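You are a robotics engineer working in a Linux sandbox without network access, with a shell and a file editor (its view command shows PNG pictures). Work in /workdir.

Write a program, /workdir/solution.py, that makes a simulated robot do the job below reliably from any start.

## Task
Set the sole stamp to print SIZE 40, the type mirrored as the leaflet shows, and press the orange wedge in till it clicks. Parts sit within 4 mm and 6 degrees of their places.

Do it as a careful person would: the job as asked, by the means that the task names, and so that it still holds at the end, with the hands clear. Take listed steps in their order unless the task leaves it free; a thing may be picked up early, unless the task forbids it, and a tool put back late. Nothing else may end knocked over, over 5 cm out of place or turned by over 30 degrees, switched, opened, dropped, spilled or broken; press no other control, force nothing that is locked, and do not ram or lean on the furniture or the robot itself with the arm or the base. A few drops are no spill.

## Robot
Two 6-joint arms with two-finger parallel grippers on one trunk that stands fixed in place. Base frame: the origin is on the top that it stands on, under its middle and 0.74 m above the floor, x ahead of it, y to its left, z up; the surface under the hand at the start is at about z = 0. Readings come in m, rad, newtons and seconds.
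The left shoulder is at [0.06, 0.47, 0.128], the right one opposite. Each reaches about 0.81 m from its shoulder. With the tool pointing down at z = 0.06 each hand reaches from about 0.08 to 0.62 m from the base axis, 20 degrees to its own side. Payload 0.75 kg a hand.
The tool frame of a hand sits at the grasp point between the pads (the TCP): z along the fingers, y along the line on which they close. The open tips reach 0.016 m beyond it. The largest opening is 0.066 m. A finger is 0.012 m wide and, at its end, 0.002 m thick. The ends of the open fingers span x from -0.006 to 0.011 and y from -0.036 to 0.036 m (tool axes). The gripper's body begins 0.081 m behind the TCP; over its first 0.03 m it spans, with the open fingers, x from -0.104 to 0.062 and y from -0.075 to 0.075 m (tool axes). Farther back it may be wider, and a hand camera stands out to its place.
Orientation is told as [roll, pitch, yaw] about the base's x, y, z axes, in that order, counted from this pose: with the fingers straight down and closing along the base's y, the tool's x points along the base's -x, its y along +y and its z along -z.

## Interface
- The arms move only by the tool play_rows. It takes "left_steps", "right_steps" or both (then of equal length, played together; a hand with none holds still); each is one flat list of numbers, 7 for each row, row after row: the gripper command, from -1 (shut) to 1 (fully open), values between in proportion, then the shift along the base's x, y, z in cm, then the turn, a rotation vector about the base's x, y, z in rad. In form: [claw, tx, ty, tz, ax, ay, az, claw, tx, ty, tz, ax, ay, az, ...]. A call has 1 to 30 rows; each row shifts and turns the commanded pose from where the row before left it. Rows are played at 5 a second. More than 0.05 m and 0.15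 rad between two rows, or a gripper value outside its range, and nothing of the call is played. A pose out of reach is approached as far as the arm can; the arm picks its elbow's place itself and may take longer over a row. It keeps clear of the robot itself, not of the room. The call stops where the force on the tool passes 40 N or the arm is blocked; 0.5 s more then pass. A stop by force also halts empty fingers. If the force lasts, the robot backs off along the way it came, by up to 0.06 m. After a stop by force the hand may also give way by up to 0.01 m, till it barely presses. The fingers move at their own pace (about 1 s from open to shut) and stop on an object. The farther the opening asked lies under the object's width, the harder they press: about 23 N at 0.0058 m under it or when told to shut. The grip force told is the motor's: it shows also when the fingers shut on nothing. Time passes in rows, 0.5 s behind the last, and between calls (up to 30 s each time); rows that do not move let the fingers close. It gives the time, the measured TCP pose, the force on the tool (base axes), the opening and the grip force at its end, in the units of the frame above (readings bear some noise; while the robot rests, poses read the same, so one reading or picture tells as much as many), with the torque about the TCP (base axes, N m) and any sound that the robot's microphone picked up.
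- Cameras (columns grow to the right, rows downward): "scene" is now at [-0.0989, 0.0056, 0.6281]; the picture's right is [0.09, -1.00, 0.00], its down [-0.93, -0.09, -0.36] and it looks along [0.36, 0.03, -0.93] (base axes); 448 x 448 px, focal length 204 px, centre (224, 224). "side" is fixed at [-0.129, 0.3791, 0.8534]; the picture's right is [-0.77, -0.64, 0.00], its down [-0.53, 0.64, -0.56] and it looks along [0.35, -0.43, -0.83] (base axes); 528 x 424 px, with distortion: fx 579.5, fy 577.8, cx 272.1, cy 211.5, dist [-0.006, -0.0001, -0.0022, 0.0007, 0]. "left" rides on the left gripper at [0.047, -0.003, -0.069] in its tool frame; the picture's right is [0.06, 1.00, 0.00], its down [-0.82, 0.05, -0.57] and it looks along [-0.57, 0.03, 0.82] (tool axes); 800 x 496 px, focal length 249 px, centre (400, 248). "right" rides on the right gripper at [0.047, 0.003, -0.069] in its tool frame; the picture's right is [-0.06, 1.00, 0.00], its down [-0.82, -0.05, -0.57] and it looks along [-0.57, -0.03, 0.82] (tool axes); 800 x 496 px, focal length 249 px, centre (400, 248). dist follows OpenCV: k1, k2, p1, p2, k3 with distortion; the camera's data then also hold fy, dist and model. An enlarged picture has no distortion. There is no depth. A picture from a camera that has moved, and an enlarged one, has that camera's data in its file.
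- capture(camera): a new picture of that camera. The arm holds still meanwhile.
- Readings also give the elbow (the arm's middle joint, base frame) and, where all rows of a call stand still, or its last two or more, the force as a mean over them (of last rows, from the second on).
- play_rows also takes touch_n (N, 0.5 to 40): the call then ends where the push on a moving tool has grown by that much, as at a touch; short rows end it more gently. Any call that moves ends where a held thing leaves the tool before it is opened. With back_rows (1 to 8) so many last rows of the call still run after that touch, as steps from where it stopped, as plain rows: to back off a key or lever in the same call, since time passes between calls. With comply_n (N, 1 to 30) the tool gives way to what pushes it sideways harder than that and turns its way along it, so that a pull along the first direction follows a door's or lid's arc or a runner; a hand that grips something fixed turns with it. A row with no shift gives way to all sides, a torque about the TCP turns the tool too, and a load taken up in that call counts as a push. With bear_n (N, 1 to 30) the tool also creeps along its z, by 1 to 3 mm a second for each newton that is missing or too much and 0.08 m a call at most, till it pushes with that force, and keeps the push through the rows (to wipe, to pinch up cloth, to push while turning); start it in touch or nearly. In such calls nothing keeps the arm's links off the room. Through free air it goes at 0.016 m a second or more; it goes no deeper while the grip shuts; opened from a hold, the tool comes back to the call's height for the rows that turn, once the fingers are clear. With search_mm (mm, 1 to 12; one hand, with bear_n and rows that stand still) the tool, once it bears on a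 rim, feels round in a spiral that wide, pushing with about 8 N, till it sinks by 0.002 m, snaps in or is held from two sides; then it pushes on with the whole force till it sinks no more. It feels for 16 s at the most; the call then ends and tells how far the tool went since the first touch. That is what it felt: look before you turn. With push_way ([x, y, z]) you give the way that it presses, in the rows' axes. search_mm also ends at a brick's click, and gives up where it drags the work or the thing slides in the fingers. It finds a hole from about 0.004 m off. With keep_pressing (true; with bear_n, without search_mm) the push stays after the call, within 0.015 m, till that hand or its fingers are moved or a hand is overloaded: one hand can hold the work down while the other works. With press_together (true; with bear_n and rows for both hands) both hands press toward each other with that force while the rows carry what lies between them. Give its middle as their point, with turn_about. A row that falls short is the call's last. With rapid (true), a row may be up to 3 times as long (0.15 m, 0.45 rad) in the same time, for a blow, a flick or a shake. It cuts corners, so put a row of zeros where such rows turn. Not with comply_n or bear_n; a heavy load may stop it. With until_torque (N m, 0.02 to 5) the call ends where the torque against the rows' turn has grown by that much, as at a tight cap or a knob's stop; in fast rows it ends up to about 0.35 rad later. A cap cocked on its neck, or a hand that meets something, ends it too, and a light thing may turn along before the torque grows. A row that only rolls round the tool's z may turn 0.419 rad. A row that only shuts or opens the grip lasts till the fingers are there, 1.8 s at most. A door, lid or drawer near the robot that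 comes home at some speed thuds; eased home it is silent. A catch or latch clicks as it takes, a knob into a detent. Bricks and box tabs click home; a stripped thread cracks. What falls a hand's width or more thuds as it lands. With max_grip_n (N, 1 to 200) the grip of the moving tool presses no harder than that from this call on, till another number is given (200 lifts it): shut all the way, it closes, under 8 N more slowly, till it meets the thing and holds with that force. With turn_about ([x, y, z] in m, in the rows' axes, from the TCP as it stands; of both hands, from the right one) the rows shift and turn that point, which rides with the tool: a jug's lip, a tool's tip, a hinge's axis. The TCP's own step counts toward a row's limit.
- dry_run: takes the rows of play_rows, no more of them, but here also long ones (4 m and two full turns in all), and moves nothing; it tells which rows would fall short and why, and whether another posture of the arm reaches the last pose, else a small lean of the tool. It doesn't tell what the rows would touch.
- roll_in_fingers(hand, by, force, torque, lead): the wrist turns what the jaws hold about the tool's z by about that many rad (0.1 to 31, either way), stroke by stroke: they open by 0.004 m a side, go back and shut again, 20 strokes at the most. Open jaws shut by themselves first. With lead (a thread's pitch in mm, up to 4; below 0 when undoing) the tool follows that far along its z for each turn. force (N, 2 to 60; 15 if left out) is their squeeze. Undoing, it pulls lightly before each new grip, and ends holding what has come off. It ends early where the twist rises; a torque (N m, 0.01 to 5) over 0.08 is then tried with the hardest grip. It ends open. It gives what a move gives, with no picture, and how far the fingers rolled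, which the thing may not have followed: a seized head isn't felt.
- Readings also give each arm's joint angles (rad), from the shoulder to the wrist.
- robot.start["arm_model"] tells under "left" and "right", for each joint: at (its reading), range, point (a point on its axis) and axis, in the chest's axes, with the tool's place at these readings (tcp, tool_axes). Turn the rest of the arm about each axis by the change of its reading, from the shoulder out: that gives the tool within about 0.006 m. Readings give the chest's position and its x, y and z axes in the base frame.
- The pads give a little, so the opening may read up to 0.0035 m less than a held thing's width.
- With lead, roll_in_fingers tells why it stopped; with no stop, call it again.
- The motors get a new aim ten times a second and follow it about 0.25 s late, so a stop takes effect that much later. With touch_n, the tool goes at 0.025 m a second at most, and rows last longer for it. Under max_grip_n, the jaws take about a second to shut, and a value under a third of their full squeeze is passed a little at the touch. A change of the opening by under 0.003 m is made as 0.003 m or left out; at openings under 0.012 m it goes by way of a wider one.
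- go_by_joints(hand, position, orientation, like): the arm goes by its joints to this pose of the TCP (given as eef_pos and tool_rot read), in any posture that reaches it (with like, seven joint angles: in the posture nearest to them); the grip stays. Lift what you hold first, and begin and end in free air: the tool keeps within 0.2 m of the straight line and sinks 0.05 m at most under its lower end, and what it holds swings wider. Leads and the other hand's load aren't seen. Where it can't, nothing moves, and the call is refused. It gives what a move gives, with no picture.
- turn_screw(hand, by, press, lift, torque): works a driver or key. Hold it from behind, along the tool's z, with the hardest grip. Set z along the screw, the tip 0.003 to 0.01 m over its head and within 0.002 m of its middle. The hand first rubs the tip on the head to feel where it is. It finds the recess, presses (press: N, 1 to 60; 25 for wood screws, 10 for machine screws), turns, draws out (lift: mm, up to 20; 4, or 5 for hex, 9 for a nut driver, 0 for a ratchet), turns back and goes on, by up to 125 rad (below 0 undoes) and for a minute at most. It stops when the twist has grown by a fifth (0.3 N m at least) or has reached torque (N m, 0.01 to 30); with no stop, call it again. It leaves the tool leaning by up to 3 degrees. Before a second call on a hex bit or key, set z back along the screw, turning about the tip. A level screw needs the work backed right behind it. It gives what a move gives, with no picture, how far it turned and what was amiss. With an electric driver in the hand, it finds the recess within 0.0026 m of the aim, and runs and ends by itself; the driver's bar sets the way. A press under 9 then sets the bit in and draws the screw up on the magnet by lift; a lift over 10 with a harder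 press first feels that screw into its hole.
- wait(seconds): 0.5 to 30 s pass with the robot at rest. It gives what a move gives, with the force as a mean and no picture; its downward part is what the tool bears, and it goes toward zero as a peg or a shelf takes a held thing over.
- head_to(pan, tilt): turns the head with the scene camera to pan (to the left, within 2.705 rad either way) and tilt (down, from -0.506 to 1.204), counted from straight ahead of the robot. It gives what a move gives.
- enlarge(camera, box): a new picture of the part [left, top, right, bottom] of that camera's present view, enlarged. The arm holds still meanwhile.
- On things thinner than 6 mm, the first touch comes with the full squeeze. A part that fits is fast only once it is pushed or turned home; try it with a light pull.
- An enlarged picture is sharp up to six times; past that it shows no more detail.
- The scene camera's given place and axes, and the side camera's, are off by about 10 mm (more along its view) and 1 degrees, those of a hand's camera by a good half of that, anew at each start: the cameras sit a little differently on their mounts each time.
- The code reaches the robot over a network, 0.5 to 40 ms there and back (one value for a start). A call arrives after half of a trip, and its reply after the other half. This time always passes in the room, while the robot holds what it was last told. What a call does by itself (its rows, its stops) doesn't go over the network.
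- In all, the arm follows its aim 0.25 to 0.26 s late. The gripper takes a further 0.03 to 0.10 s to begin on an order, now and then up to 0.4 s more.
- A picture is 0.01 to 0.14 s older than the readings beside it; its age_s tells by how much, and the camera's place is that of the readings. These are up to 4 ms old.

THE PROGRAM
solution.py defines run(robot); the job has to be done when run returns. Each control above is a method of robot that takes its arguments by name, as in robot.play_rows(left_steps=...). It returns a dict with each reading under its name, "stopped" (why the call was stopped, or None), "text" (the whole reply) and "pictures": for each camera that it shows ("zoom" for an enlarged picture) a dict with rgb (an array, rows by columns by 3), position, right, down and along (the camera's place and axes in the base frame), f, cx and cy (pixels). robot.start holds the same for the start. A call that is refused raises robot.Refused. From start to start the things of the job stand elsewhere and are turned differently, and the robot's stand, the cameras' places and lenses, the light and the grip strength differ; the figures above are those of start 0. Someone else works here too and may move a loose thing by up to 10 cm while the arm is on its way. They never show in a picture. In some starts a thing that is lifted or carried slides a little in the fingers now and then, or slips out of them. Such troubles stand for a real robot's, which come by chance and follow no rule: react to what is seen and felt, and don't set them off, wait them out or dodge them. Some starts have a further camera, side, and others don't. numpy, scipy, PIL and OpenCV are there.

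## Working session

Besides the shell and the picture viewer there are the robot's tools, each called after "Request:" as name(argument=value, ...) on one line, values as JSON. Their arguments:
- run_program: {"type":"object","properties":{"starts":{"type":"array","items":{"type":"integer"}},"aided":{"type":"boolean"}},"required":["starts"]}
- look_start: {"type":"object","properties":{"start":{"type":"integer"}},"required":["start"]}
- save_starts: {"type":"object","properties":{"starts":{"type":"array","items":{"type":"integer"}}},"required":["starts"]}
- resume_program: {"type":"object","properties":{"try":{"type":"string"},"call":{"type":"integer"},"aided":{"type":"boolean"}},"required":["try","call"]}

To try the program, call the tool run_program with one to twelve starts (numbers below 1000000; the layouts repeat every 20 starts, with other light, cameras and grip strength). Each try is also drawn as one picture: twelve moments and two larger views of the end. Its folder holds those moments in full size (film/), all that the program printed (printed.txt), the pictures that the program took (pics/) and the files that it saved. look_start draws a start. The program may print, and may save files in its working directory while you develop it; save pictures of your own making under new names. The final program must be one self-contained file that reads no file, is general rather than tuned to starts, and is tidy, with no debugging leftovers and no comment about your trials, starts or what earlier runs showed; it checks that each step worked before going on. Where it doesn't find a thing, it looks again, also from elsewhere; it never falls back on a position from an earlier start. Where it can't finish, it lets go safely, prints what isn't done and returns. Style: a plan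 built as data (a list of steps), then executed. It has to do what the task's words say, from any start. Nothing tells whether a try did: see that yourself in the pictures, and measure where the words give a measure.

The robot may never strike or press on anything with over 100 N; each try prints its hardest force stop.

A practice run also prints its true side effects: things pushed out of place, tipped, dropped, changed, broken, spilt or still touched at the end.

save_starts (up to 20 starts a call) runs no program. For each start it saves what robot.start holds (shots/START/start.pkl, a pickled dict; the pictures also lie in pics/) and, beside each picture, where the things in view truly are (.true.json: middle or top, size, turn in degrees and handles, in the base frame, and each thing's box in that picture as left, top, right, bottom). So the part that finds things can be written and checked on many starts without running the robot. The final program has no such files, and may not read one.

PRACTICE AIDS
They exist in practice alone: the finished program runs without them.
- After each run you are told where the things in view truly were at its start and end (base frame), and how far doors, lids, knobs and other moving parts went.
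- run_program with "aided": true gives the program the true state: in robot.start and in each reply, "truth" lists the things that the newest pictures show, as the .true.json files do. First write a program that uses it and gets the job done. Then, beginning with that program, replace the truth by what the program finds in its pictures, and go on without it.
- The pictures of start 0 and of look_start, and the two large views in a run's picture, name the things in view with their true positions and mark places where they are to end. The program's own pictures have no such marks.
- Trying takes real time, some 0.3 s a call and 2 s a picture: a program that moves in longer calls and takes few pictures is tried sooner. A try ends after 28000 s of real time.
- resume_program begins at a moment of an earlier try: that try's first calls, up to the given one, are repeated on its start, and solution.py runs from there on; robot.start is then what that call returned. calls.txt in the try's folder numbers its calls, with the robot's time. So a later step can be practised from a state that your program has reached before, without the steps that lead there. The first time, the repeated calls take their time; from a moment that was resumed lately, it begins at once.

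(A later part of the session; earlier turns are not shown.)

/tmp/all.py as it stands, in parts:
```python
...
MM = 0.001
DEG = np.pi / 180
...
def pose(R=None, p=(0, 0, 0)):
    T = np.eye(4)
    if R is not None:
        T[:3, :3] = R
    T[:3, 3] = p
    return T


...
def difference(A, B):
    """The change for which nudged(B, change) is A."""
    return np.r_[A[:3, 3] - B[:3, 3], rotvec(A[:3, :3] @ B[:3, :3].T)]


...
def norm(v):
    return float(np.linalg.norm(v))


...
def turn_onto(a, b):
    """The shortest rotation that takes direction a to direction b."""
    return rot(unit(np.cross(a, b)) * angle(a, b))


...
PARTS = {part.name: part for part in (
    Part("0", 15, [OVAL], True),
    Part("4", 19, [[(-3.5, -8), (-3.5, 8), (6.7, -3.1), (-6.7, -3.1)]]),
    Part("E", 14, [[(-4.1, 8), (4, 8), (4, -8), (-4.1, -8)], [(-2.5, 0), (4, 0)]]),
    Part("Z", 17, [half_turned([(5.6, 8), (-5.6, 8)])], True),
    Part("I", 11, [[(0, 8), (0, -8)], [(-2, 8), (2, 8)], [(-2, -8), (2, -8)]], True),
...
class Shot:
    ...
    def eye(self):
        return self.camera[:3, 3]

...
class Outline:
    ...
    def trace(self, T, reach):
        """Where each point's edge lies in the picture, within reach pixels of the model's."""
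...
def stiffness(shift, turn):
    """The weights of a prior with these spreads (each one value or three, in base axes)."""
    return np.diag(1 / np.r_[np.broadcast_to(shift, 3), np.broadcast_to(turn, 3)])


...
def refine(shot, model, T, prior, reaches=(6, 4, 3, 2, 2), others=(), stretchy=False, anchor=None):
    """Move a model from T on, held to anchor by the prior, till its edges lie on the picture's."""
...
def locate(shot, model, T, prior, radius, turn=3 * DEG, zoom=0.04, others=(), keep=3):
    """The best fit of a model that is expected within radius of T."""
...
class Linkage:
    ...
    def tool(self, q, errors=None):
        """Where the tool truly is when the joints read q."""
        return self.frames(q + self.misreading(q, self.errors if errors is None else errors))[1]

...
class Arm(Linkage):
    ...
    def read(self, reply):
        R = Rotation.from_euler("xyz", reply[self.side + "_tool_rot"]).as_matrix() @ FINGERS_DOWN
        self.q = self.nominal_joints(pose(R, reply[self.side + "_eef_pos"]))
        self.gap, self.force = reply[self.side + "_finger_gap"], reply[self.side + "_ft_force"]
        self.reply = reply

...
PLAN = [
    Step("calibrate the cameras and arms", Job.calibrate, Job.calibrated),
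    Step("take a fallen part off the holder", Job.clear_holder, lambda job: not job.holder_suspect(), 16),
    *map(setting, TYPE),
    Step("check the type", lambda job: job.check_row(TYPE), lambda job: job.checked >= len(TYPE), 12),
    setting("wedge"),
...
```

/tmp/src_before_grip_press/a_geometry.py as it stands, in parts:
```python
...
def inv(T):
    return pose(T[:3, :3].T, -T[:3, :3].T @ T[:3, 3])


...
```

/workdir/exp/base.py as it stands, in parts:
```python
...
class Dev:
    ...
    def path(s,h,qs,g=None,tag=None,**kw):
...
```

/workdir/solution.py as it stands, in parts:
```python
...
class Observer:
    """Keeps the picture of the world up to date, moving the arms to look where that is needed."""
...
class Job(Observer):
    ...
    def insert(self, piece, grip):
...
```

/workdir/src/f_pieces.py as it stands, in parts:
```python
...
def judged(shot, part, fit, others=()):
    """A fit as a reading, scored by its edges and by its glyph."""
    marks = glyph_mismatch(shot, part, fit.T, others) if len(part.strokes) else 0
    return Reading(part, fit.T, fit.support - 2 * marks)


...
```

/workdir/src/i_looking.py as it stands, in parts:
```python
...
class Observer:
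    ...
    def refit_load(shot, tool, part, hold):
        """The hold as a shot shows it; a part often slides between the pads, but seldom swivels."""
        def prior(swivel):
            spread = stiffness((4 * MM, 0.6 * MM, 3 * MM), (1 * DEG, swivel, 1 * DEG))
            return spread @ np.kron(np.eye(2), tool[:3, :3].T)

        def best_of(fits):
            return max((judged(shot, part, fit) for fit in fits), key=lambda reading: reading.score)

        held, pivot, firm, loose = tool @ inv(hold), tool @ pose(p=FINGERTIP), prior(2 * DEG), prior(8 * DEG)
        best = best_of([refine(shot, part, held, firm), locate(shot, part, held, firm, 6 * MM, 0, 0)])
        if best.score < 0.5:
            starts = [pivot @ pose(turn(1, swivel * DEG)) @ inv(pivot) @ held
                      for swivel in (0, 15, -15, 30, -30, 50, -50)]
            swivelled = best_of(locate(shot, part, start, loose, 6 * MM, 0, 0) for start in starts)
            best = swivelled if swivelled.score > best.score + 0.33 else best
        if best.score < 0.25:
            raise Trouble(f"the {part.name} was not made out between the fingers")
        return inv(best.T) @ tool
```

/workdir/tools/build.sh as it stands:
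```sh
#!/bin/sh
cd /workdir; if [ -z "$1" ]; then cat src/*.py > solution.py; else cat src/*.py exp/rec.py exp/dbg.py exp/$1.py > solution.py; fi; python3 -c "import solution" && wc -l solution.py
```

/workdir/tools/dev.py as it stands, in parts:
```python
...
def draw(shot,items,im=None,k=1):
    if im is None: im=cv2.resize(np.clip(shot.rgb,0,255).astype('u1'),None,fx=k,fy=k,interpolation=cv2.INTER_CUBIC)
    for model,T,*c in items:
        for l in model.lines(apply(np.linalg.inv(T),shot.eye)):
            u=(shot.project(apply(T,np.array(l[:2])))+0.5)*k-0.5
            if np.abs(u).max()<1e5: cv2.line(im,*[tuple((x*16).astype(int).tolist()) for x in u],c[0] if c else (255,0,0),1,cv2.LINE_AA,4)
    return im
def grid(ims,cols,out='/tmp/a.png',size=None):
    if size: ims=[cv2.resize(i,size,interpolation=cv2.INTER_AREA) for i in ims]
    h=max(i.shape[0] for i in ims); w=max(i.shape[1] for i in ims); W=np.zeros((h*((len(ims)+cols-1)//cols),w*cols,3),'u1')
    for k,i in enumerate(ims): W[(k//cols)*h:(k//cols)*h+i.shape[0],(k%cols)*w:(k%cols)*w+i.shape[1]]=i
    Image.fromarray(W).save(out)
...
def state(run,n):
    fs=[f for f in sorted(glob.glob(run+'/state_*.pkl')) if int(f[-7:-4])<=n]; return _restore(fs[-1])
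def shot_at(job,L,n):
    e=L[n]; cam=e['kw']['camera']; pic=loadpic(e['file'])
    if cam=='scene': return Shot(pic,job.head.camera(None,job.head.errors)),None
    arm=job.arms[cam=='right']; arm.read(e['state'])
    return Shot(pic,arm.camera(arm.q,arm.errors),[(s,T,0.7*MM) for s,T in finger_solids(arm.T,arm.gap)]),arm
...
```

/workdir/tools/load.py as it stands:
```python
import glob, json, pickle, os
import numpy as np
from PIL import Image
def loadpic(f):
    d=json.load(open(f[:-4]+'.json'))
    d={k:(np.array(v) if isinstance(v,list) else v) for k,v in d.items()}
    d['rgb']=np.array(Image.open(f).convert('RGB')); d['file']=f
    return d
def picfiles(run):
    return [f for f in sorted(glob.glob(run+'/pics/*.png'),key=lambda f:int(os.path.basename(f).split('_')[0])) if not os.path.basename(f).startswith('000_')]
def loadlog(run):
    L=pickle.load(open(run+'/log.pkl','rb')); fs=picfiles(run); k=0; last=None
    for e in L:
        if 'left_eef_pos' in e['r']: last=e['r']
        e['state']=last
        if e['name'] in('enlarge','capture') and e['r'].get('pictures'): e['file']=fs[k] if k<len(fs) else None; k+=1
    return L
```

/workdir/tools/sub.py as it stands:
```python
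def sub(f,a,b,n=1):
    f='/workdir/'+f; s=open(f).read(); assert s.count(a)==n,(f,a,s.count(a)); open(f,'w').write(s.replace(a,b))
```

```bash
cd /workdir; grep -h "  load" runs/037_*/trace.txt runs/039_*/trace.txt runs/040_*/trace.txt | wc -l; cat > /tmp/t4.py <<'EOF'
import glob,re,numpy as np
for f in sorted(glob.glob('/workdir/runs/037_*/trace.txt')+glob.glob('/workdir/runs/039_*/trace.txt')+glob.glob('/workdir/runs/040_*/trace.txt')):
    T=open(f).read().split('\n'); k=0
    for l in T:
        m=re.match(r'\[(\d+)\] PLAN (\w+) (\w+) (\w+)',l)
        if m: name,kind=m[2],m[4]; k=0; prev=''
        m=re.match(r'\[(\d+)\]   load \[(.*?)\].*score ([-\d.]+)',l)
        if m:
            v=np.array([float(x) for x in m[2].split()])
            if k>0 and np.linalg.norm(v[:3])>1.3 or np.linalg.norm(v[:3])>3.5: print(f[-22:-10],name,kind,k,l.strip()[:80],'| prev',prev)
            k+=1; prev=f'{v[:3]} {m[3]}'
EOF
python3 /tmp/t4.py
```

```text
782
037_start112 S slot 0 [303]   load [  0.4  -0.1   6.1   1.1 -21.    6.9] gap 21.2  score 0.76 | prev 
037_start114 I slot 0 [241]   load [ -0.6   0.1   5.1   4.7 -35.2   1.5] gap 21.1  score 0.73 | prev 
037_start115 S down 0 [205]   load [ 1.  -0.   4.5 -4.5  5.9  4.9] gap 21.2  score 0.87 | prev 
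037_start115 S slot 1 [220]   load [ -1.   -0.1   1.1   5.5 -31.7   3.5] gap 21.2  score 0.65 | prev [-1.  -0.2  3.2] 0.70
037_start118 spacer slot 1 [92]   load [  0.9   0.1  -1.7   6.  -33.3   3.7] gap 20.7  score 0.93 | prev [-0.6 -0.2  2.2] 0.84
037_start118 I slot 0 [240]   load [  0.4  -0.    3.6   0.7 -61.7  -3.7] gap 21.0  score 0.81 | prev 
037_start119 4 slot 1 [72]   load [  0.6  -0.1  -1.2   2.8 -10.2  -5.1] gap 21.3  score 0.71 | prev [-0.1  0.2  1.1] 0.65
037_start119 E slot 0 [115]   load [-0.6 -0.2  3.8 11.8  5.9 -2.8] gap 21.3  score 0.63 | prev 
037_start121 spacer slot 1 [104]   load [  0.8  -0.   -1.5   1.8 -24.5   1.2] gap 20.8  score 0.89 | prev [-1.7  0.   1.8] 0.74
039_start124 Z down 0 [154]   load [-1.3  0.1  3.8  5.5 11.5  1.7] gap 21.1  score 0.82 | prev 
039_start125 S slot 0 [204]   load [ -0.3   0.    4.2  -1.  -22.    5.5] gap 21.2  score 0.70 | prev 
039_start126 E slot 1 [153]   load [  0.5   0.1  -1.2   4.4 -15.9  -1.5] gap 21.1  score 0.75 | prev [ 0.5 -0.1 -0.7] 0.72
039_start127 I down 0 [207]   load [-3.4 -1.1  3.  -8.5 33.4 -7.5] gap 20.8  score 0.63 | prev 
039_start127 I slot 0 [224]   load [-0.2  0.1  4.4 -6.2  5.3  1.4] gap 20.8  score 0.48 | prev 
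039_start131 E down 0 [158]   load [ -2.7  -0.1   4.4  -2.6 -52.1  -9.2] gap 12.9  score 0.78 | prev 
039_start131 Z down 0 [239]   load [ 2.9 -0.  -3.2  0.1  8.8 -0.5] gap 16.3  score 0.89 | prev 
039_start131 Z slot 0 [253]   load [-0.9 -0.1  4.5  3.9 21.   3.9] gap 21.3  score 0.74 | prev 
039_start137 S slot 0 [228]   load [-2.6 -0.1 -2.8  7.5 -7.4 10.7] gap 21.1  score 0.77 | prev 
040_start138 spacer slot 1 [86]   load [  0.8   0.2  -1.6   3.5 -33.7  -2.6] gap 20.8  score 0.84 | prev [ 0.  -0.3  1.4] 0.85
040_start139 spacer slot 1 [100]   load [ 1.   0.1 -0.9 -1.4 36.9  0.5] gap 21.0  score 0.85 | prev [-0.1 -0.   1.1] 0.86
040_start141 E slot 0 [112]   load [ -1.   -0.1   4.    1.  -20.7   4.8] gap 21.1  score 0.80 | prev 
040_start142 0 slot 1 [59]   load [ -0.2   0.1   3.4  -8.4 -20.4   0.8] gap 21.1  score 0.90 | prev [ 0.1 -0.  -0.9] 0.90
040_start142 wedge slot 1 [254]   load [ -1.1  -0.1   0.9   2.1 -30.9   3.9] gap 20.7  score 0.89 | prev [-1.1  0.  -0.7] 0.81
040_start143 I down 0 [212]   load [-1.3 -0.1  3.6  5.6  7.7  5.3] gap 21.1  score 0.58 | prev 
040_start144 E down 0 [117]   load [-1.7  0.1  3.3 -0.9 -6.8 -0.5] gap 20.8  score 0.72 | prev 
040_start144 E slot 0 [132]   load [ -0.5   0.1   4.2  -1.1 -33.6   2.6] gap 20.8  score 0.79 | prev 
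040_start145 I slot 1 [174]   load [-1.4 -0.7  3.3 -9.7 24.2 -4.2] gap 21.1  score 0.54 | prev [-0.8  0.   0.7] 0.67
040_start146 spacer slot 1 [129]   load [  0.8  -0.3  -1.8  -4.3 -31.7   2.6] gap 21.1  score 0.85 | prev [-0.7  0.2  1.8] 0.76
040_start147 wedge slot 1 [337]   load [ -0.1  -0.    1.4   0.8 -14.1  -2.6] gap 20.8  score 0.97 | prev [ 1.3 -0.   1.1] 0.96
```

```bash
cd /workdir; cat src/c_edges.py
```

```text
# ---------------------------------------------------------------- fitting models to pictures

def camera_pose(picture):
    axes = np.column_stack([picture["right"], picture["down"], picture["along"]])
    return pose(Rotation.from_matrix(axes).as_matrix(), picture["position"])


class Shot:
    """A picture with its pinhole camera, and the bodies that may cover parts of it."""

    def __init__(self, picture, camera=None, covers=()):
        self.camera = camera_pose(picture) if camera is None else camera
        self.covers = list(covers)
        self.f = float(picture["f"])
        self.centre = np.array([picture["cx"], picture["cy"]], float) - 0.5
        self.rgb = cv2.GaussianBlur(np.asarray(picture["rgb"], np.float32), (0, 0), 0.7)
        self.log = np.log(self.rgb + 8)
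        self.size = np.array(self.rgb.shape[1::-1])

    @property
    def eye(self):
        return self.camera[:3, 3]

    def project(self, points):
        local = (np.asarray(points) - self.eye) @ self.camera[:3, :3]
        return local[..., :2] / np.maximum(local[..., 2:], 1e-3) * self.f + self.centre

    def rays(self, pixels):
        flat = (np.asarray(pixels, float) - self.centre) / self.f
        return np.concatenate([flat, np.ones_like(flat[..., :1])], axis=-1) @ self.camera[:3, :3].T

    def on_level(self, pixels, height):
        rays = self.rays(pixels)
        return self.eye + rays * (height - self.eye[2]) / np.minimum(rays[..., 2:], -1e-3)

    def scale_at(self, point):
        """Pixels to a metre at that point."""
        return self.f / max((point - self.eye) @ self.camera[:3, 2], 1e-3)

    def inside(self, pixels, border=3):
        return np.all((pixels > border) & (pixels < self.size - 1 - border), axis=-1)

    def silhouette(self, solids, T, grow=0.0):
        """The mask of what these solids cover, grown by so many metres."""
        mask = np.zeros(self.size[::-1], np.uint8)
        width = int(2 * grow * self.scale_at(T[:3, 3]) + 0.5)
        for solid in solids:
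            pixels = np.clip(self.project(apply(T, solid.corners)), -1e4, 1e4)
            hull = cv2.convexHull(np.round(16 * pixels).astype(np.int32))
            cv2.fillConvexPoly(mask, hull, 1, shift=4)
            if width:
                cv2.polylines(mask, [hull], True, 1, min(width, 200), shift=4)
        return mask > 0

    def shows(self, points, others=()):
        seen = self.inside(self.project(points))
        for solid, T, margin in self.covers + list(others):
            back = inv(T)
            seen &= ~solid.hides(apply(back, self.eye), apply(back, points), margin)
        return seen


def enlarged(robot, name, lens, camera, point, zoom, covers=()):
    """An enlarged shot round a point; lens is any whole picture of that camera."""
    local = apply(inv(camera), point)
    size = np.array(np.shape(lens["rgb"])[1::-1])
    half = size / (2 * zoom)
    middle = np.clip(local[:2] / local[2] * lens["f"] + (lens["cx"], lens["cy"]), half, size - half)
    reply = robot.enlarge(camera=name, box=[float(v) for v in (*(middle - half), *(middle + half))])
    return Shot(reply["pictures"]["zoom"], camera, covers)


def sample(image, pixels):
    """Values of an image at a two-dimensional array of pixels."""
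    return cv2.remap(image, pixels.astype(np.float32), None, cv2.INTER_LINEAR,
                     borderMode=cv2.BORDER_REPLICATE)


class Outline:
    """Points along those edges of a model that a shot shows."""

    def __init__(self, shot, model, T, others=(), count=260):
        lines = model.lines(apply(inv(T), shot.eye))
        ends = np.array([line[:2] for line in lines])
        lengths = np.linalg.norm(np.diff(shot.project(apply(T, ends)), axis=1)[:, 0], axis=1)
        lengths = np.minimum(lengths, 900)
        numbers = np.maximum((lengths / max(lengths.sum() / count, 2.0)).astype(int), lengths > 5)
        line = np.repeat(np.arange(len(lines)), numbers)
        along = np.concatenate([(np.arange(n) + 1) / (n + 1) for n in numbers])
        points = ends[line, 0] + (ends[line, 1] - ends[line, 0]) * along[:, None]
        self.expected = len(points)
        keep = shot.shows(apply(T, points), others) if len(points) else np.zeros(0, bool)
        self.line, self.points = line[keep], points[keep]
        self.tangents = unit(ends[:, 1] - ends[:, 0])[self.line]
        self.outward = np.array([item[2] for item in lines], float)[self.line]
        self.cues = np.array([(0, 0, 0) if item[3] is None else item[3] for item in lines],
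                             np.float32)[self.line]
        self.shot = shot

    def pixels(self, T):
        """The points in the picture, and the outward normals of their edges."""
        def place(points):
            return self.shot.project(apply(T, points))
        at = place(self.points)
        way = unit(place(self.points + 1e-4 * self.tangents) - at)
        normals = np.column_stack([-way[:, 1], way[:, 0]])
        flip = np.sum(normals * (place(self.points + 1e-4 * self.outward) - at), axis=1) < 0
        return at, np.where(flip[:, None], -normals, normals)

    def strength(self, steps):
        """From 0 to 1: how well colour steps (points, any, 3) agree with the cues."""
        cued = -np.einsum("nsc,nc->ns", steps, self.cues)
        value = np.where(self.cues.any(axis=1)[:, None], cued, np.linalg.norm(steps, axis=2))
        return np.maximum(value, 0) / (np.maximum(value, 0) + 0.12)

    def trace(self, T, reach):
        """Where each point's edge lies in the picture, within reach pixels of the model's."""
        at, normals = self.pixels(T)
        offsets = np.arange(-int(reach) - 3, int(reach) + 4, dtype=float)
        grid = at[:, None] + normals[:, None] * offsets[None, :, None]
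        sideways = np.column_stack([normals[:, 1], -normals[:, 0]])[:, None]
        spread = 2.0 if np.ptp(at, axis=0).max() > 90 else 1.0
        profile = sum(sample(self.shot.rgb, grid + k * spread * sideways) for k in (-1, 0, 1)) / 3
        slope = profile[:, 2:] - profile[:, :-2]
        logs = np.log(profile + 8)
        strength = self.strength(logs[:, 2:] - logs[:, :-2])
        sharp = np.linalg.norm(slope, axis=2)
        peak = (sharp[:, 1:-1] >= sharp[:, 2:]) & (sharp[:, 1:-1] > sharp[:, :-2])
        strength = np.maximum.reduce([strength[:, 1:-1], strength[:, 2:], strength[:, :-2]]) * peak
        offsets = offsets[2:-2]
        best = np.argmax(strength ** 2 * np.exp(-(offsets / reach) ** 2), axis=1)
        rows = np.arange(len(at))
        before, top, after = (sharp[rows, best + k] for k in range(3))
        fine = np.clip(0.5 * (before - after) / np.minimum(before - 2 * top + after, -1e-6), -1, 1)
        return at + normals * (offsets[best] + fine)[:, None], normals, strength[rows, best]


@dataclass
class Fit:
    T: np.ndarray
    support: float = 0.0
    seen: float = 0.0
    stretch: float = 1.0
    covariance: np.ndarray = None


def stiffness(shift, turn):
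    """The weights of a prior with these spreads (each one value or three, in base axes)."""
    return np.diag(1 / np.r_[np.broadcast_to(shift, 3), np.broadcast_to(turn, 3)])


def stretched(T, factor):
    return T @ np.diag([factor, 1, 1, 1])


def refine(shot, model, T, prior, reaches=(6, 4, 3, 2, 2), others=(), stretchy=False, anchor=None):
    """Move a model from T on, held to anchor by the prior, till its edges lie on the picture's."""
    anchor = T if anchor is None else anchor
    factor = 1.0
    hold = np.zeros((7, 7))
    hold[:6, :6], hold[6, 6] = prior.T @ prior, 1 / (0.25 if stretchy else 1e-5) ** 2
    for reach in reaches:
        outline = Outline(shot, model, T, others)
        if len(outline.points) < 12:
            return Fit(T)
        targets, normals, strength = outline.trace(stretched(T, factor), reach)
        trust = np.clip((strength - 0.2) / 0.4, 0, 1) / np.sqrt(np.bincount(outline.line)[outline.line])
        for _ in range(3):
            points = apply(stretched(T, factor), outline.points)
            local = (points - shot.eye) @ shot.camera[:3, :3]
            miss = np.sum((shot.project(points) - targets) * normals, axis=1)
            inward = -np.sum(normals * local[:, :2], axis=1) / local[:, 2]
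            pull = np.column_stack([normals, inward]) * shot.f / local[:, 2:] @ shot.camera[:3, :3].T
            J = np.column_stack([pull, np.cross(points - T[:3, 3], pull),
                                 pull @ T[:3, 0] * outline.points[:, 0]])
            weight = trust / (1 + (miss / (0.3 * reach)) ** 2) ** 2 / 0.5 ** 2
            normal = J.T @ (J * weight[:, None]) + hold
            away = np.r_[difference(T, anchor), factor - 1]
            step = -np.linalg.solve(normal, J.T @ (weight * miss) + hold @ away)
            T, factor = nudged(T, step[:6]), factor + step[6]
    miss = np.sum((outline.pixels(stretched(T, factor))[0] - targets) * normals, axis=1)
    tolerance = max(0.7, 0.12 * MM * shot.scale_at(T[:3, 3]))
    found = np.clip((strength - 0.15) / 0.25, 0, 1) * np.exp(-0.5 * (miss / tolerance) ** 2)
    return Fit(T, float(found.mean()), len(found) / outline.expected, factor, inv(normal)[:6, :6])


def sweep(shot, model, T, radius, turn, zoom, others=(), keep=3):
    """The poses near T, up to radius aside, at which a model's edges meet most colour steps."""
    outline = Outline(shot, model, T, others, count=130)
    if len(outline.points) < 12:
        return []
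    at, normals = outline.pixels(T)
    span = radius * shot.scale_at(T[:3, 3])
    extent = np.ptp(at, axis=0).max() / 2
    cell = max(1.5, span / 16, extent / 70)
    blurred = cv2.GaussianBlur(shot.log, (0, 0), 0.6 * cell)
    ticks = np.arange(-np.ceil(span / cell), np.ceil(span / cell) + 1) * cell
    shifts = np.stack(np.meshgrid(ticks, ticks), axis=-1).reshape(-1, 2)
    middle = apply(T, outline.points.mean(axis=0))
    sight = middle - shot.eye

    def steps_of(limit):
        n = min(int(limit * extent / (2 * cell) + 0.5), 2)
        return np.linspace(-limit, limit, 2 * n + 1) if n else [0.0]

    found = []
    for spin, farther in itertools.product(steps_of(turn), steps_of(zoom)):
        moved = pose(rot(unit(sight) * spin), middle + sight * farther) @ pose(p=-middle) @ T
        at, normals = outline.pixels(moved)
        grid = at[:, None] + shifts[None]
        step = cell * normals[:, None]
        strength = outline.strength(sample(blurred, grid + step) - sample(blurred, grid - step))
        score = (strength ** 2).mean(axis=0).reshape(len(ticks), -1).astype(np.float32)
        peaks = np.flatnonzero(score == cv2.dilate(score, np.ones((3, 3))))
        found += [(score.flat[k], shifts[k], moved) for k in peaks]
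    chosen = []
    for _, shift, moved in sorted(found, key=lambda item: -item[0]):
        if all(norm(shift - other) > 2.5 * cell for other, _ in chosen):
            chosen.append((shift, moved))
            if len(chosen) == keep:
                break
    centre = shot.project(middle)
    return [(pose(turn_onto(sight, shot.rays(centre + shift)), shot.eye) @ pose(p=-shot.eye) @ moved, cell)
            for shift, moved in chosen]


def locate(shot, model, T, prior, radius, turn=3 * DEG, zoom=0.04, others=(), keep=3):
    """The best fit of a model that is expected within radius of T."""
    best = Fit(T)
    for start, cell in sweep(shot, model, T, radius, turn, zoom, others, keep):
        wide = max(3.0 * cell, 5)
        fit = refine(shot, model, start, prior, (wide, wide, 0.6 * wide, 0.3 * wide + 1.5, 2.5, 2),
                     others, anchor=T)
        if fit.support > best.support:
            best = fit
        if best.support > 0.8:
            break
    return best
```

```bash
cd /workdir; cat > /tmp/t5.py <<'EOF'
exec(open('/workdir/tools/dev.py').read())
run='runs/040_start145'
L=loadlog(run); job=state(run,164); part=PARTS['I']
piece=job.world.piece('I')
arm=job.arms[1]; arm.read(L[168]['state'])
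inside=inv(arm.T)@piece.T
closing=inside[:3,:3]@Y; closing*=np.sign(closing[1])
hold=inv(pose(turn_onto(closing, Y) @ inside[:3, :3], inside[:3, 3] * (1, 0, 1)))
ims=[]
for n in (172,174):
    shot,arm=shot_at(job,L,n); tool=arm.T
    firm=stiffness((4 * MM, 0.6 * MM, 3 * MM), (1 * DEG, 2*DEG, 1 * DEG))@ np.kron(np.eye(2), tool[:3, :3].T)
    held=tool@inv(hold)
    fits=[refine(shot, part, held, firm), locate(shot, part, held, firm, 6 * MM, 0, 0)]
    rs=[judged(shot,part,f) for f in fits]
    for f,r in zip(fits,rs):
        print(n,round(f.support,2),round(r.score,2),difference(inv(tool)@r.T,inv(hold))*1000)
        ims.append(draw(shot,[(part,r.T)],k=3)[500:1000,900:1500])
    hold=inv(max(rs,key=lambda r:r.score).T)@tool
grid(ims,2)
EOF
python3 /tmp/t5.py; grep -n "def judged" -A28 src/f_pieces.py
```

```text
172 0.75 0.67 [-0.92  0.02  0.62  6.31 10.55  0.98]
172 0.75 0.67 [-0.94  0.    0.66  7.67 10.74  1.58]
174 0.61 0.51 [-0.01 -0.    0.03  3.39 -4.02  3.22]
174 0.69 0.54 [-1.43 -0.69  3.39 -9.11 24.58 -3.87]
116:def judged(shot, part, fit, others=()):
117-    """A fit as a reading, scored by its edges and by its glyph."""
118-    marks = glyph_mismatch(shot, part, fit.T, others) if len(part.strokes) else 0
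119-    return Reading(part, fit.T, fit.support - 2 * marks)
120-
121-
122-def polished(shot, reading, others, T):
123-    """A weak reading after a wider search for its edges round T, where that betters it."""
124-    if reading.score > 0.55:
125-        return reading
126-    fit = locate(shot, reading.part, steadied(T), rest_prior(), 4 * MM, 0, 0, others, keep=2)
127-    return max(reading, judged(shot, reading.part, fit, others), key=lambda reading: reading.score)
128-
129-
130-def read_box(shot, kind, size, T, prior, others=()):
131-    """The readings, best first, of a block of about this size at T."""
132-    found = []
133-    step = np.clip(1.2 * MM * shot.scale_at(T[:3, 3]), 2.5, 7)
134-    for part in KINDS[kind]:
135-        tried = []
136-        for quarter in QUARTER_TURNS:
137-            start = T @ quarter
138-            fits = np.abs(np.abs(quarter[:3, :3]) @ part.size - size).max() < 3.2 * MM
139-            if fits and not any(alike(part, start, other) for other in tried):
140-                tried.append(start)
141-                fit = refine(shot, part, start, prior, (step, 0.6 * step, 2), others)
142-                found.append(judged(shot, part, fit, others))
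143-    return sorted(found, key=lambda reading: -reading.score)
144-
```

View /tmp/a.png

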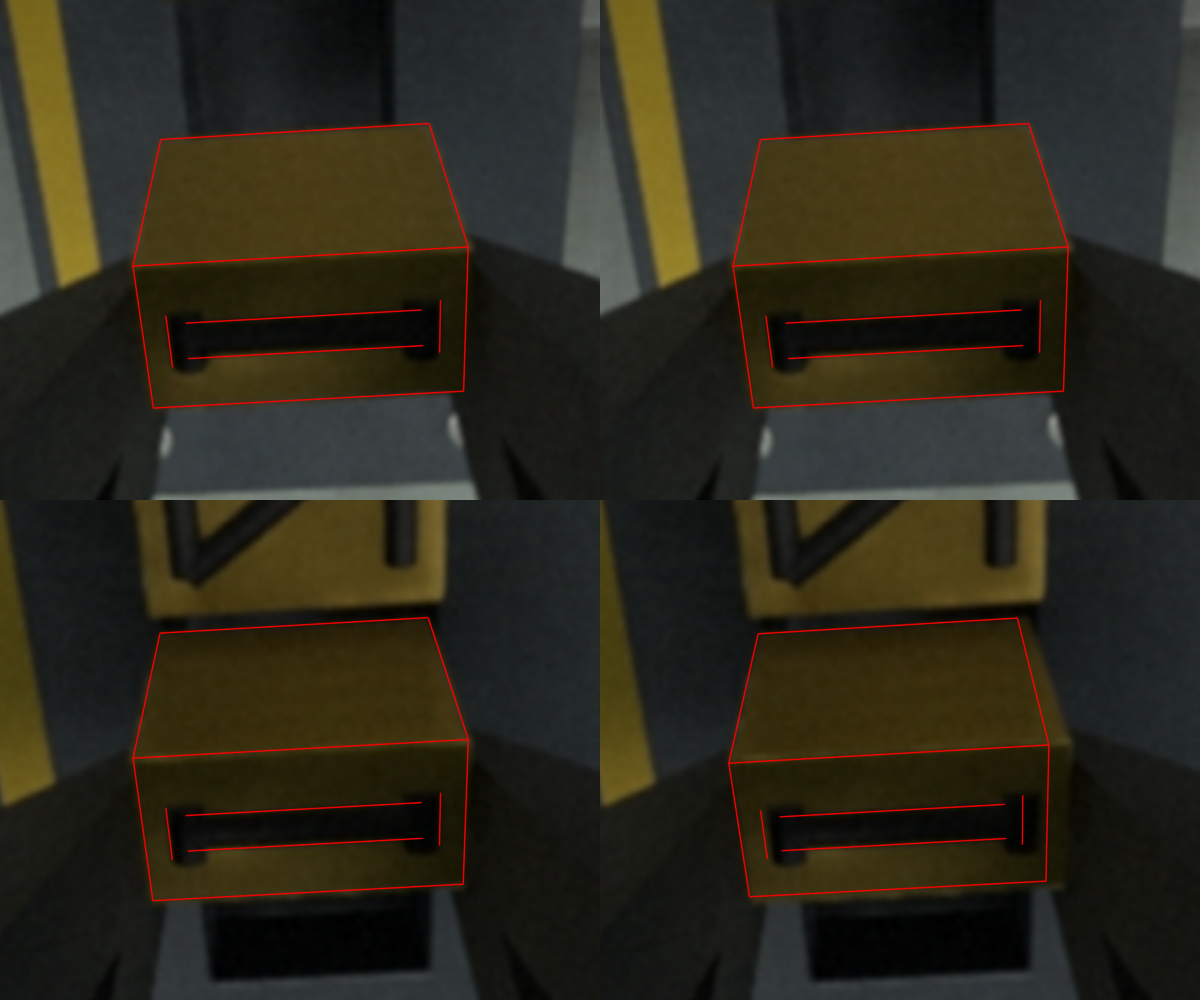

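```bash
cd /workdir; cat > tools/replay_load.py <<'EOF'
import sys,os,glob,pickle,importlib.util,tempfile
sys.path.insert(0,'/workdir/tools')
from load import *
from multiprocessing import Pool
np.set_printoptions(precision=1,suppress=True,linewidth=200)
class Fake:
    class Refused(Exception): pass
    def __init__(s,run):
        s.L=loadlog(run); s.n=0; s.start=dict(s.L[0]['r'])
        s.start['pictures']={c:dict(p,rgb=np.array(Image.open(f'{run}/pics/000_{c}.png').convert('RGB'))) for c,p in s.start['pictures'].items() if os.path.exists(f'{run}/pics/000_{c}.png')}
    def __getattr__(s,name):
        def call(**kw):
            s.n+=1; e=s.L[s.n]
            if e['name']!=name: raise RuntimeError(f'diverged at {s.n}')
            r=dict(e['r'])
            if e.get('file'): r['pictures']={c:dict(p,rgb=np.array(Image.open(e['file']).convert('RGB'))) for c,p in r['pictures'].items()}
            return r
        return call
def one(run):
    src=open(run+'/solution.py').read().split('\nimport pickle as _pickle')[0]
    import types; m=types.ModuleType('sol'); sys.modules['sol']=m; exec(compile(src,'sol','exec'),m.__dict__)
    out=[]; fake=Fake(run); orig=m.Observer.refit_load; cnt=[0]
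    def rl(shot,tool,part,hold):
        firm=m.stiffness((4e-3,0.6e-3,3e-3),(m.DEG,2*m.DEG,m.DEG))@np.kron(np.eye(2),tool[:3,:3].T); held=tool@m.inv(hold)
        rs=[m.judged(shot,part,f) for f in (m.refine(shot,part,held,firm),m.locate(shot,part,held,firm,6e-3,0,0))]
        ds=[m.difference(m.inv(tool)@r.T,m.inv(hold))[:3]*1000 for r in rs]; cnt[0]+=1
        if np.linalg.norm(ds[0]-ds[1])>0.8:
            a=np.argmax([r.score for r in rs]); b=np.argmax([r.score-0.02*np.linalg.norm(d) for r,d in zip(rs,ds)])
            out.append(f'{run[-3:]} {fake.n} {part.name} {rs[0].score:.2f} {ds[0]} | {rs[1].score:.2f} {ds[1]} '+('CHANGED' if a!=b else ''))
        return orig(shot,tool,part,hold)
    m.Observer.refit_load=staticmethod(rl); m.print=lambda *a:None
    try: m.run(fake)
    except Exception as e: out.append(f'{run} {e!r} at {fake.n}')
    return out+[f'{run} {cnt[0]} looks']
if __name__=='__main__':
    with Pool(2) as p:
        for o in p.imap(one,sys.argv[1:]): print('\n'.join(o),flush=True)
EOF
OMP_NUM_THREADS=1 OPENBLAS_NUM_THREADS=1 timeout 560 python3 tools/replay_load.py runs/039_start125 runs/039_start131 runs/039_start137 runs/040_start141 runs/040_start142 runs/040_start144 runs/039_start127 runs/040_start143
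```

```text
125 100 spacer 0.61 [-0.9  0.   2.1] | 0.86 [-0.7  0.  -0.2] 
125 115 spacer 0.44 [ 0.2 -0.  -0.2] | 0.93 [ 1.1 -0.   0.4] 
125 204 S -0.31 [-0.3 -0.   0.6] | 0.70 [-0.3  0.   4.2] 
runs/039_start125 20 looks
131 144 E 0.46 [ 0.5  0.  -1.9] | 0.33 [-0.4  0.  -0.6] 
131 239 Z 0.49 [ 1.3 -0.1 -1.8] | 0.88 [ 2.9 -0.  -3.2] 
runs/039_start131 25 looks
137 163 I 0.25 [ 0.9 -0.1 -1. ] | 0.59 [ 1.7  0.  -2.1] 
137 178 I -0.20 [ 0.2 -0.1  0.4] | 0.77 [-1.5 -0.1 -0.2] 
137 213 S 0.41 [ 1.  -0.  -1.3] | 0.72 [ 2.1  0.  -0.2] 
137 228 S -0.51 [-2.5 -0.   2. ] | 0.77 [-2.6 -0.1 -2.8] 
runs/039_start137 20 looks
141 112 E 0.07 [-2.  -0.   4.1] | 0.80 [-1.  -0.1  4. ] 
141 149 Z 0.82 [-0.2 -0.  -0.1] | 0.85 [-0.3 -0.  -1. ] 
141 179 Z 0.79 [-0.2  0.   0. ] | 0.83 [-0.2  0.  -0.9] 
runs/040_start141 22 looks
142 59 0 -0.28 [ 0.6 -0.1  0.3] | 0.90 [-0.2  0.1  3.4] 
142 164 Z 0.66 [-0.8 -0.   0.8] | 0.78 [-0.5  0.1 -0.5] 
runs/040_start142 18 looks
144 132 E 0.02 [-1.6  0.1  4.5] | 0.79 [-0.5  0.1  4.2] 
144 241 wedge 0.77 [ 0.3  0.  -1.1] | 0.73 [-0.1 -0.1 -0.3] 
runs/040_start144 19 looks
127 162 Z 0.45 [0.2 0.5 0.4] | 0.39 [ 0.1 -0.2  1.7] 
127 207 I -0.06 [-2.   0.1  1.8] | 0.63 [-3.4 -1.1  3. ] 
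127 224 I -0.41 [-1.   0.2 -0.2] | 0.49 [-0.2  0.1  4.4] 
127 247 S 0.36 [ 0.3  0.1 -0.7] | 0.56 [ 0.3 -0.   0.5] 
127 262 S 0.78 [ 1.4  0.  -2.4] | 0.80 [ 0.1 -0.5  1.2] 
runs/039_start127 22 looks
143 58 0 0.47 [-0.1 -0.   0.2] | 0.33 [-1.   0.   1.2] 
143 212 I 0.58 [-1.3 -0.1  3.6] | 0.50 [-2.5 -1.5  5.8] 
runs/040_start143 23 looks
```

```bash
cd /workdir; cat > /tmp/e.py <<'EOF'
exec(open('/workdir/tools/sub.py').read())
sub('src/i_looking.py','''            return max((judged(shot, part, fit) for fit in fits), key=lambda reading: reading.score)

        held,''','''            return max((judged(shot, part, fit) for fit in fits),
                       key=lambda reading: reading.score - 0.02 * norm(reading.T[:3, 3] - held[:3, 3]) / MM)

        held,''')
sub('src/i_looking.py','''"""The hold as a shot shows it; a part often slides between the pads, but seldom swivels."""''','''"""The hold as a shot shows it; a slide between the pads counts against a fit, and a swivel much more."""''')
EOF
python3 /tmp/e.py; cp -r src src_bak12; tools/build.sh; awk 'length>118' solution.py; grep -n "#" solution.py | grep -v "# -----"; grep -n "print\|open(" solution.py; python3 -m pyflakes solution.py 2>&1 | head; sed -n 1,45p solution.py
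```

```text
2420 solution.py
197:# A model's lines(eye) lists (start, end, outward, cue). The cue weighs the log colour channels
198:# to a value that falls outward across the edge; it is None where any step will do.
2236:            # Let go while it hangs and presses on its neighbour, a thin piece would spring back and topple.
2399:        print("Trouble:", trouble)
2418:        print("Not done:", "; ".join(step.aim for step in PLAN if not step.done(job)))
2420:        print("Done: the type is set and the wedge has clicked in.")
python3.13: No module named pyflakes
import itertools
import re
from dataclasses import dataclass, replace

import cv2
import numpy as np
from numpy.linalg import inv
from scipy.optimize import least_squares, linear_sum_assignment
from scipy.spatial import ConvexHull
from scipy.spatial.transform import Rotation

MM = 0.001
DEG = np.pi / 180
X, Y, Z = np.eye(3)


# ---------------------------------------------------------------- rigid poses

def rot(vector):
    return cv2.Rodrigues(np.asarray(vector, float))[0]


def rotvec(R):
    cosine = (R[0, 0] + R[1, 1] + R[2, 2] - 1) / 2
    if cosine < -0.9:
        return Rotation.from_matrix(R[:3, :3]).as_rotvec()
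    sines = np.array([R[2, 1] - R[1, 2], R[0, 2] - R[2, 0], R[1, 0] - R[0, 1]]) / 2
    return unit(sines) * np.arctan2(norm(sines), cosine)


def pose(R=None, p=(0, 0, 0)):
    T = np.eye(4)
    if R is not None:
        T[:3, :3] = R
    T[:3, 3] = p
    return T


def level_pose(x, y, z, yaw):
    return pose(rot(Z * yaw), (x, y, z))


def heading(T):
    return float(np.arctan2(T[1, 0], T[0, 0]))
```

```bash
cd /workdir; python3 - <<'EOF'
p='src/a_geometry.py'; s=open(p).read()
doc='''"""Sets the sole stamp to print SIZE 40 and locks the row with the orange wedge.

The cameras and arms are first calibrated on the holder, the boards and the fingers. Each piece is then found and
read by fitting its model to the edges in a picture, regripped till it stands face up, and set into the holder.
The steps are listed in PLAN, at the end of the file.
"""

'''
open(p,'w').write(doc+s)
EOF
tools/build.sh; awk 'length>118' solution.py; head -12 solution.py; cp solution.py final_candidate1.py
```

```text
2427 solution.py
"""Sets the sole stamp to print SIZE 40 and locks the row with the orange wedge.

The cameras and arms are first calibrated on the holder, the boards and the fingers. Each piece is then found and
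read by fitting its model to the edges in a picture, regripped till it stands face up, and set into the holder.
The steps are listed in PLAN, at the end of the file.
"""

import itertools
import re
from dataclasses import dataclass, replace

import cv2
```

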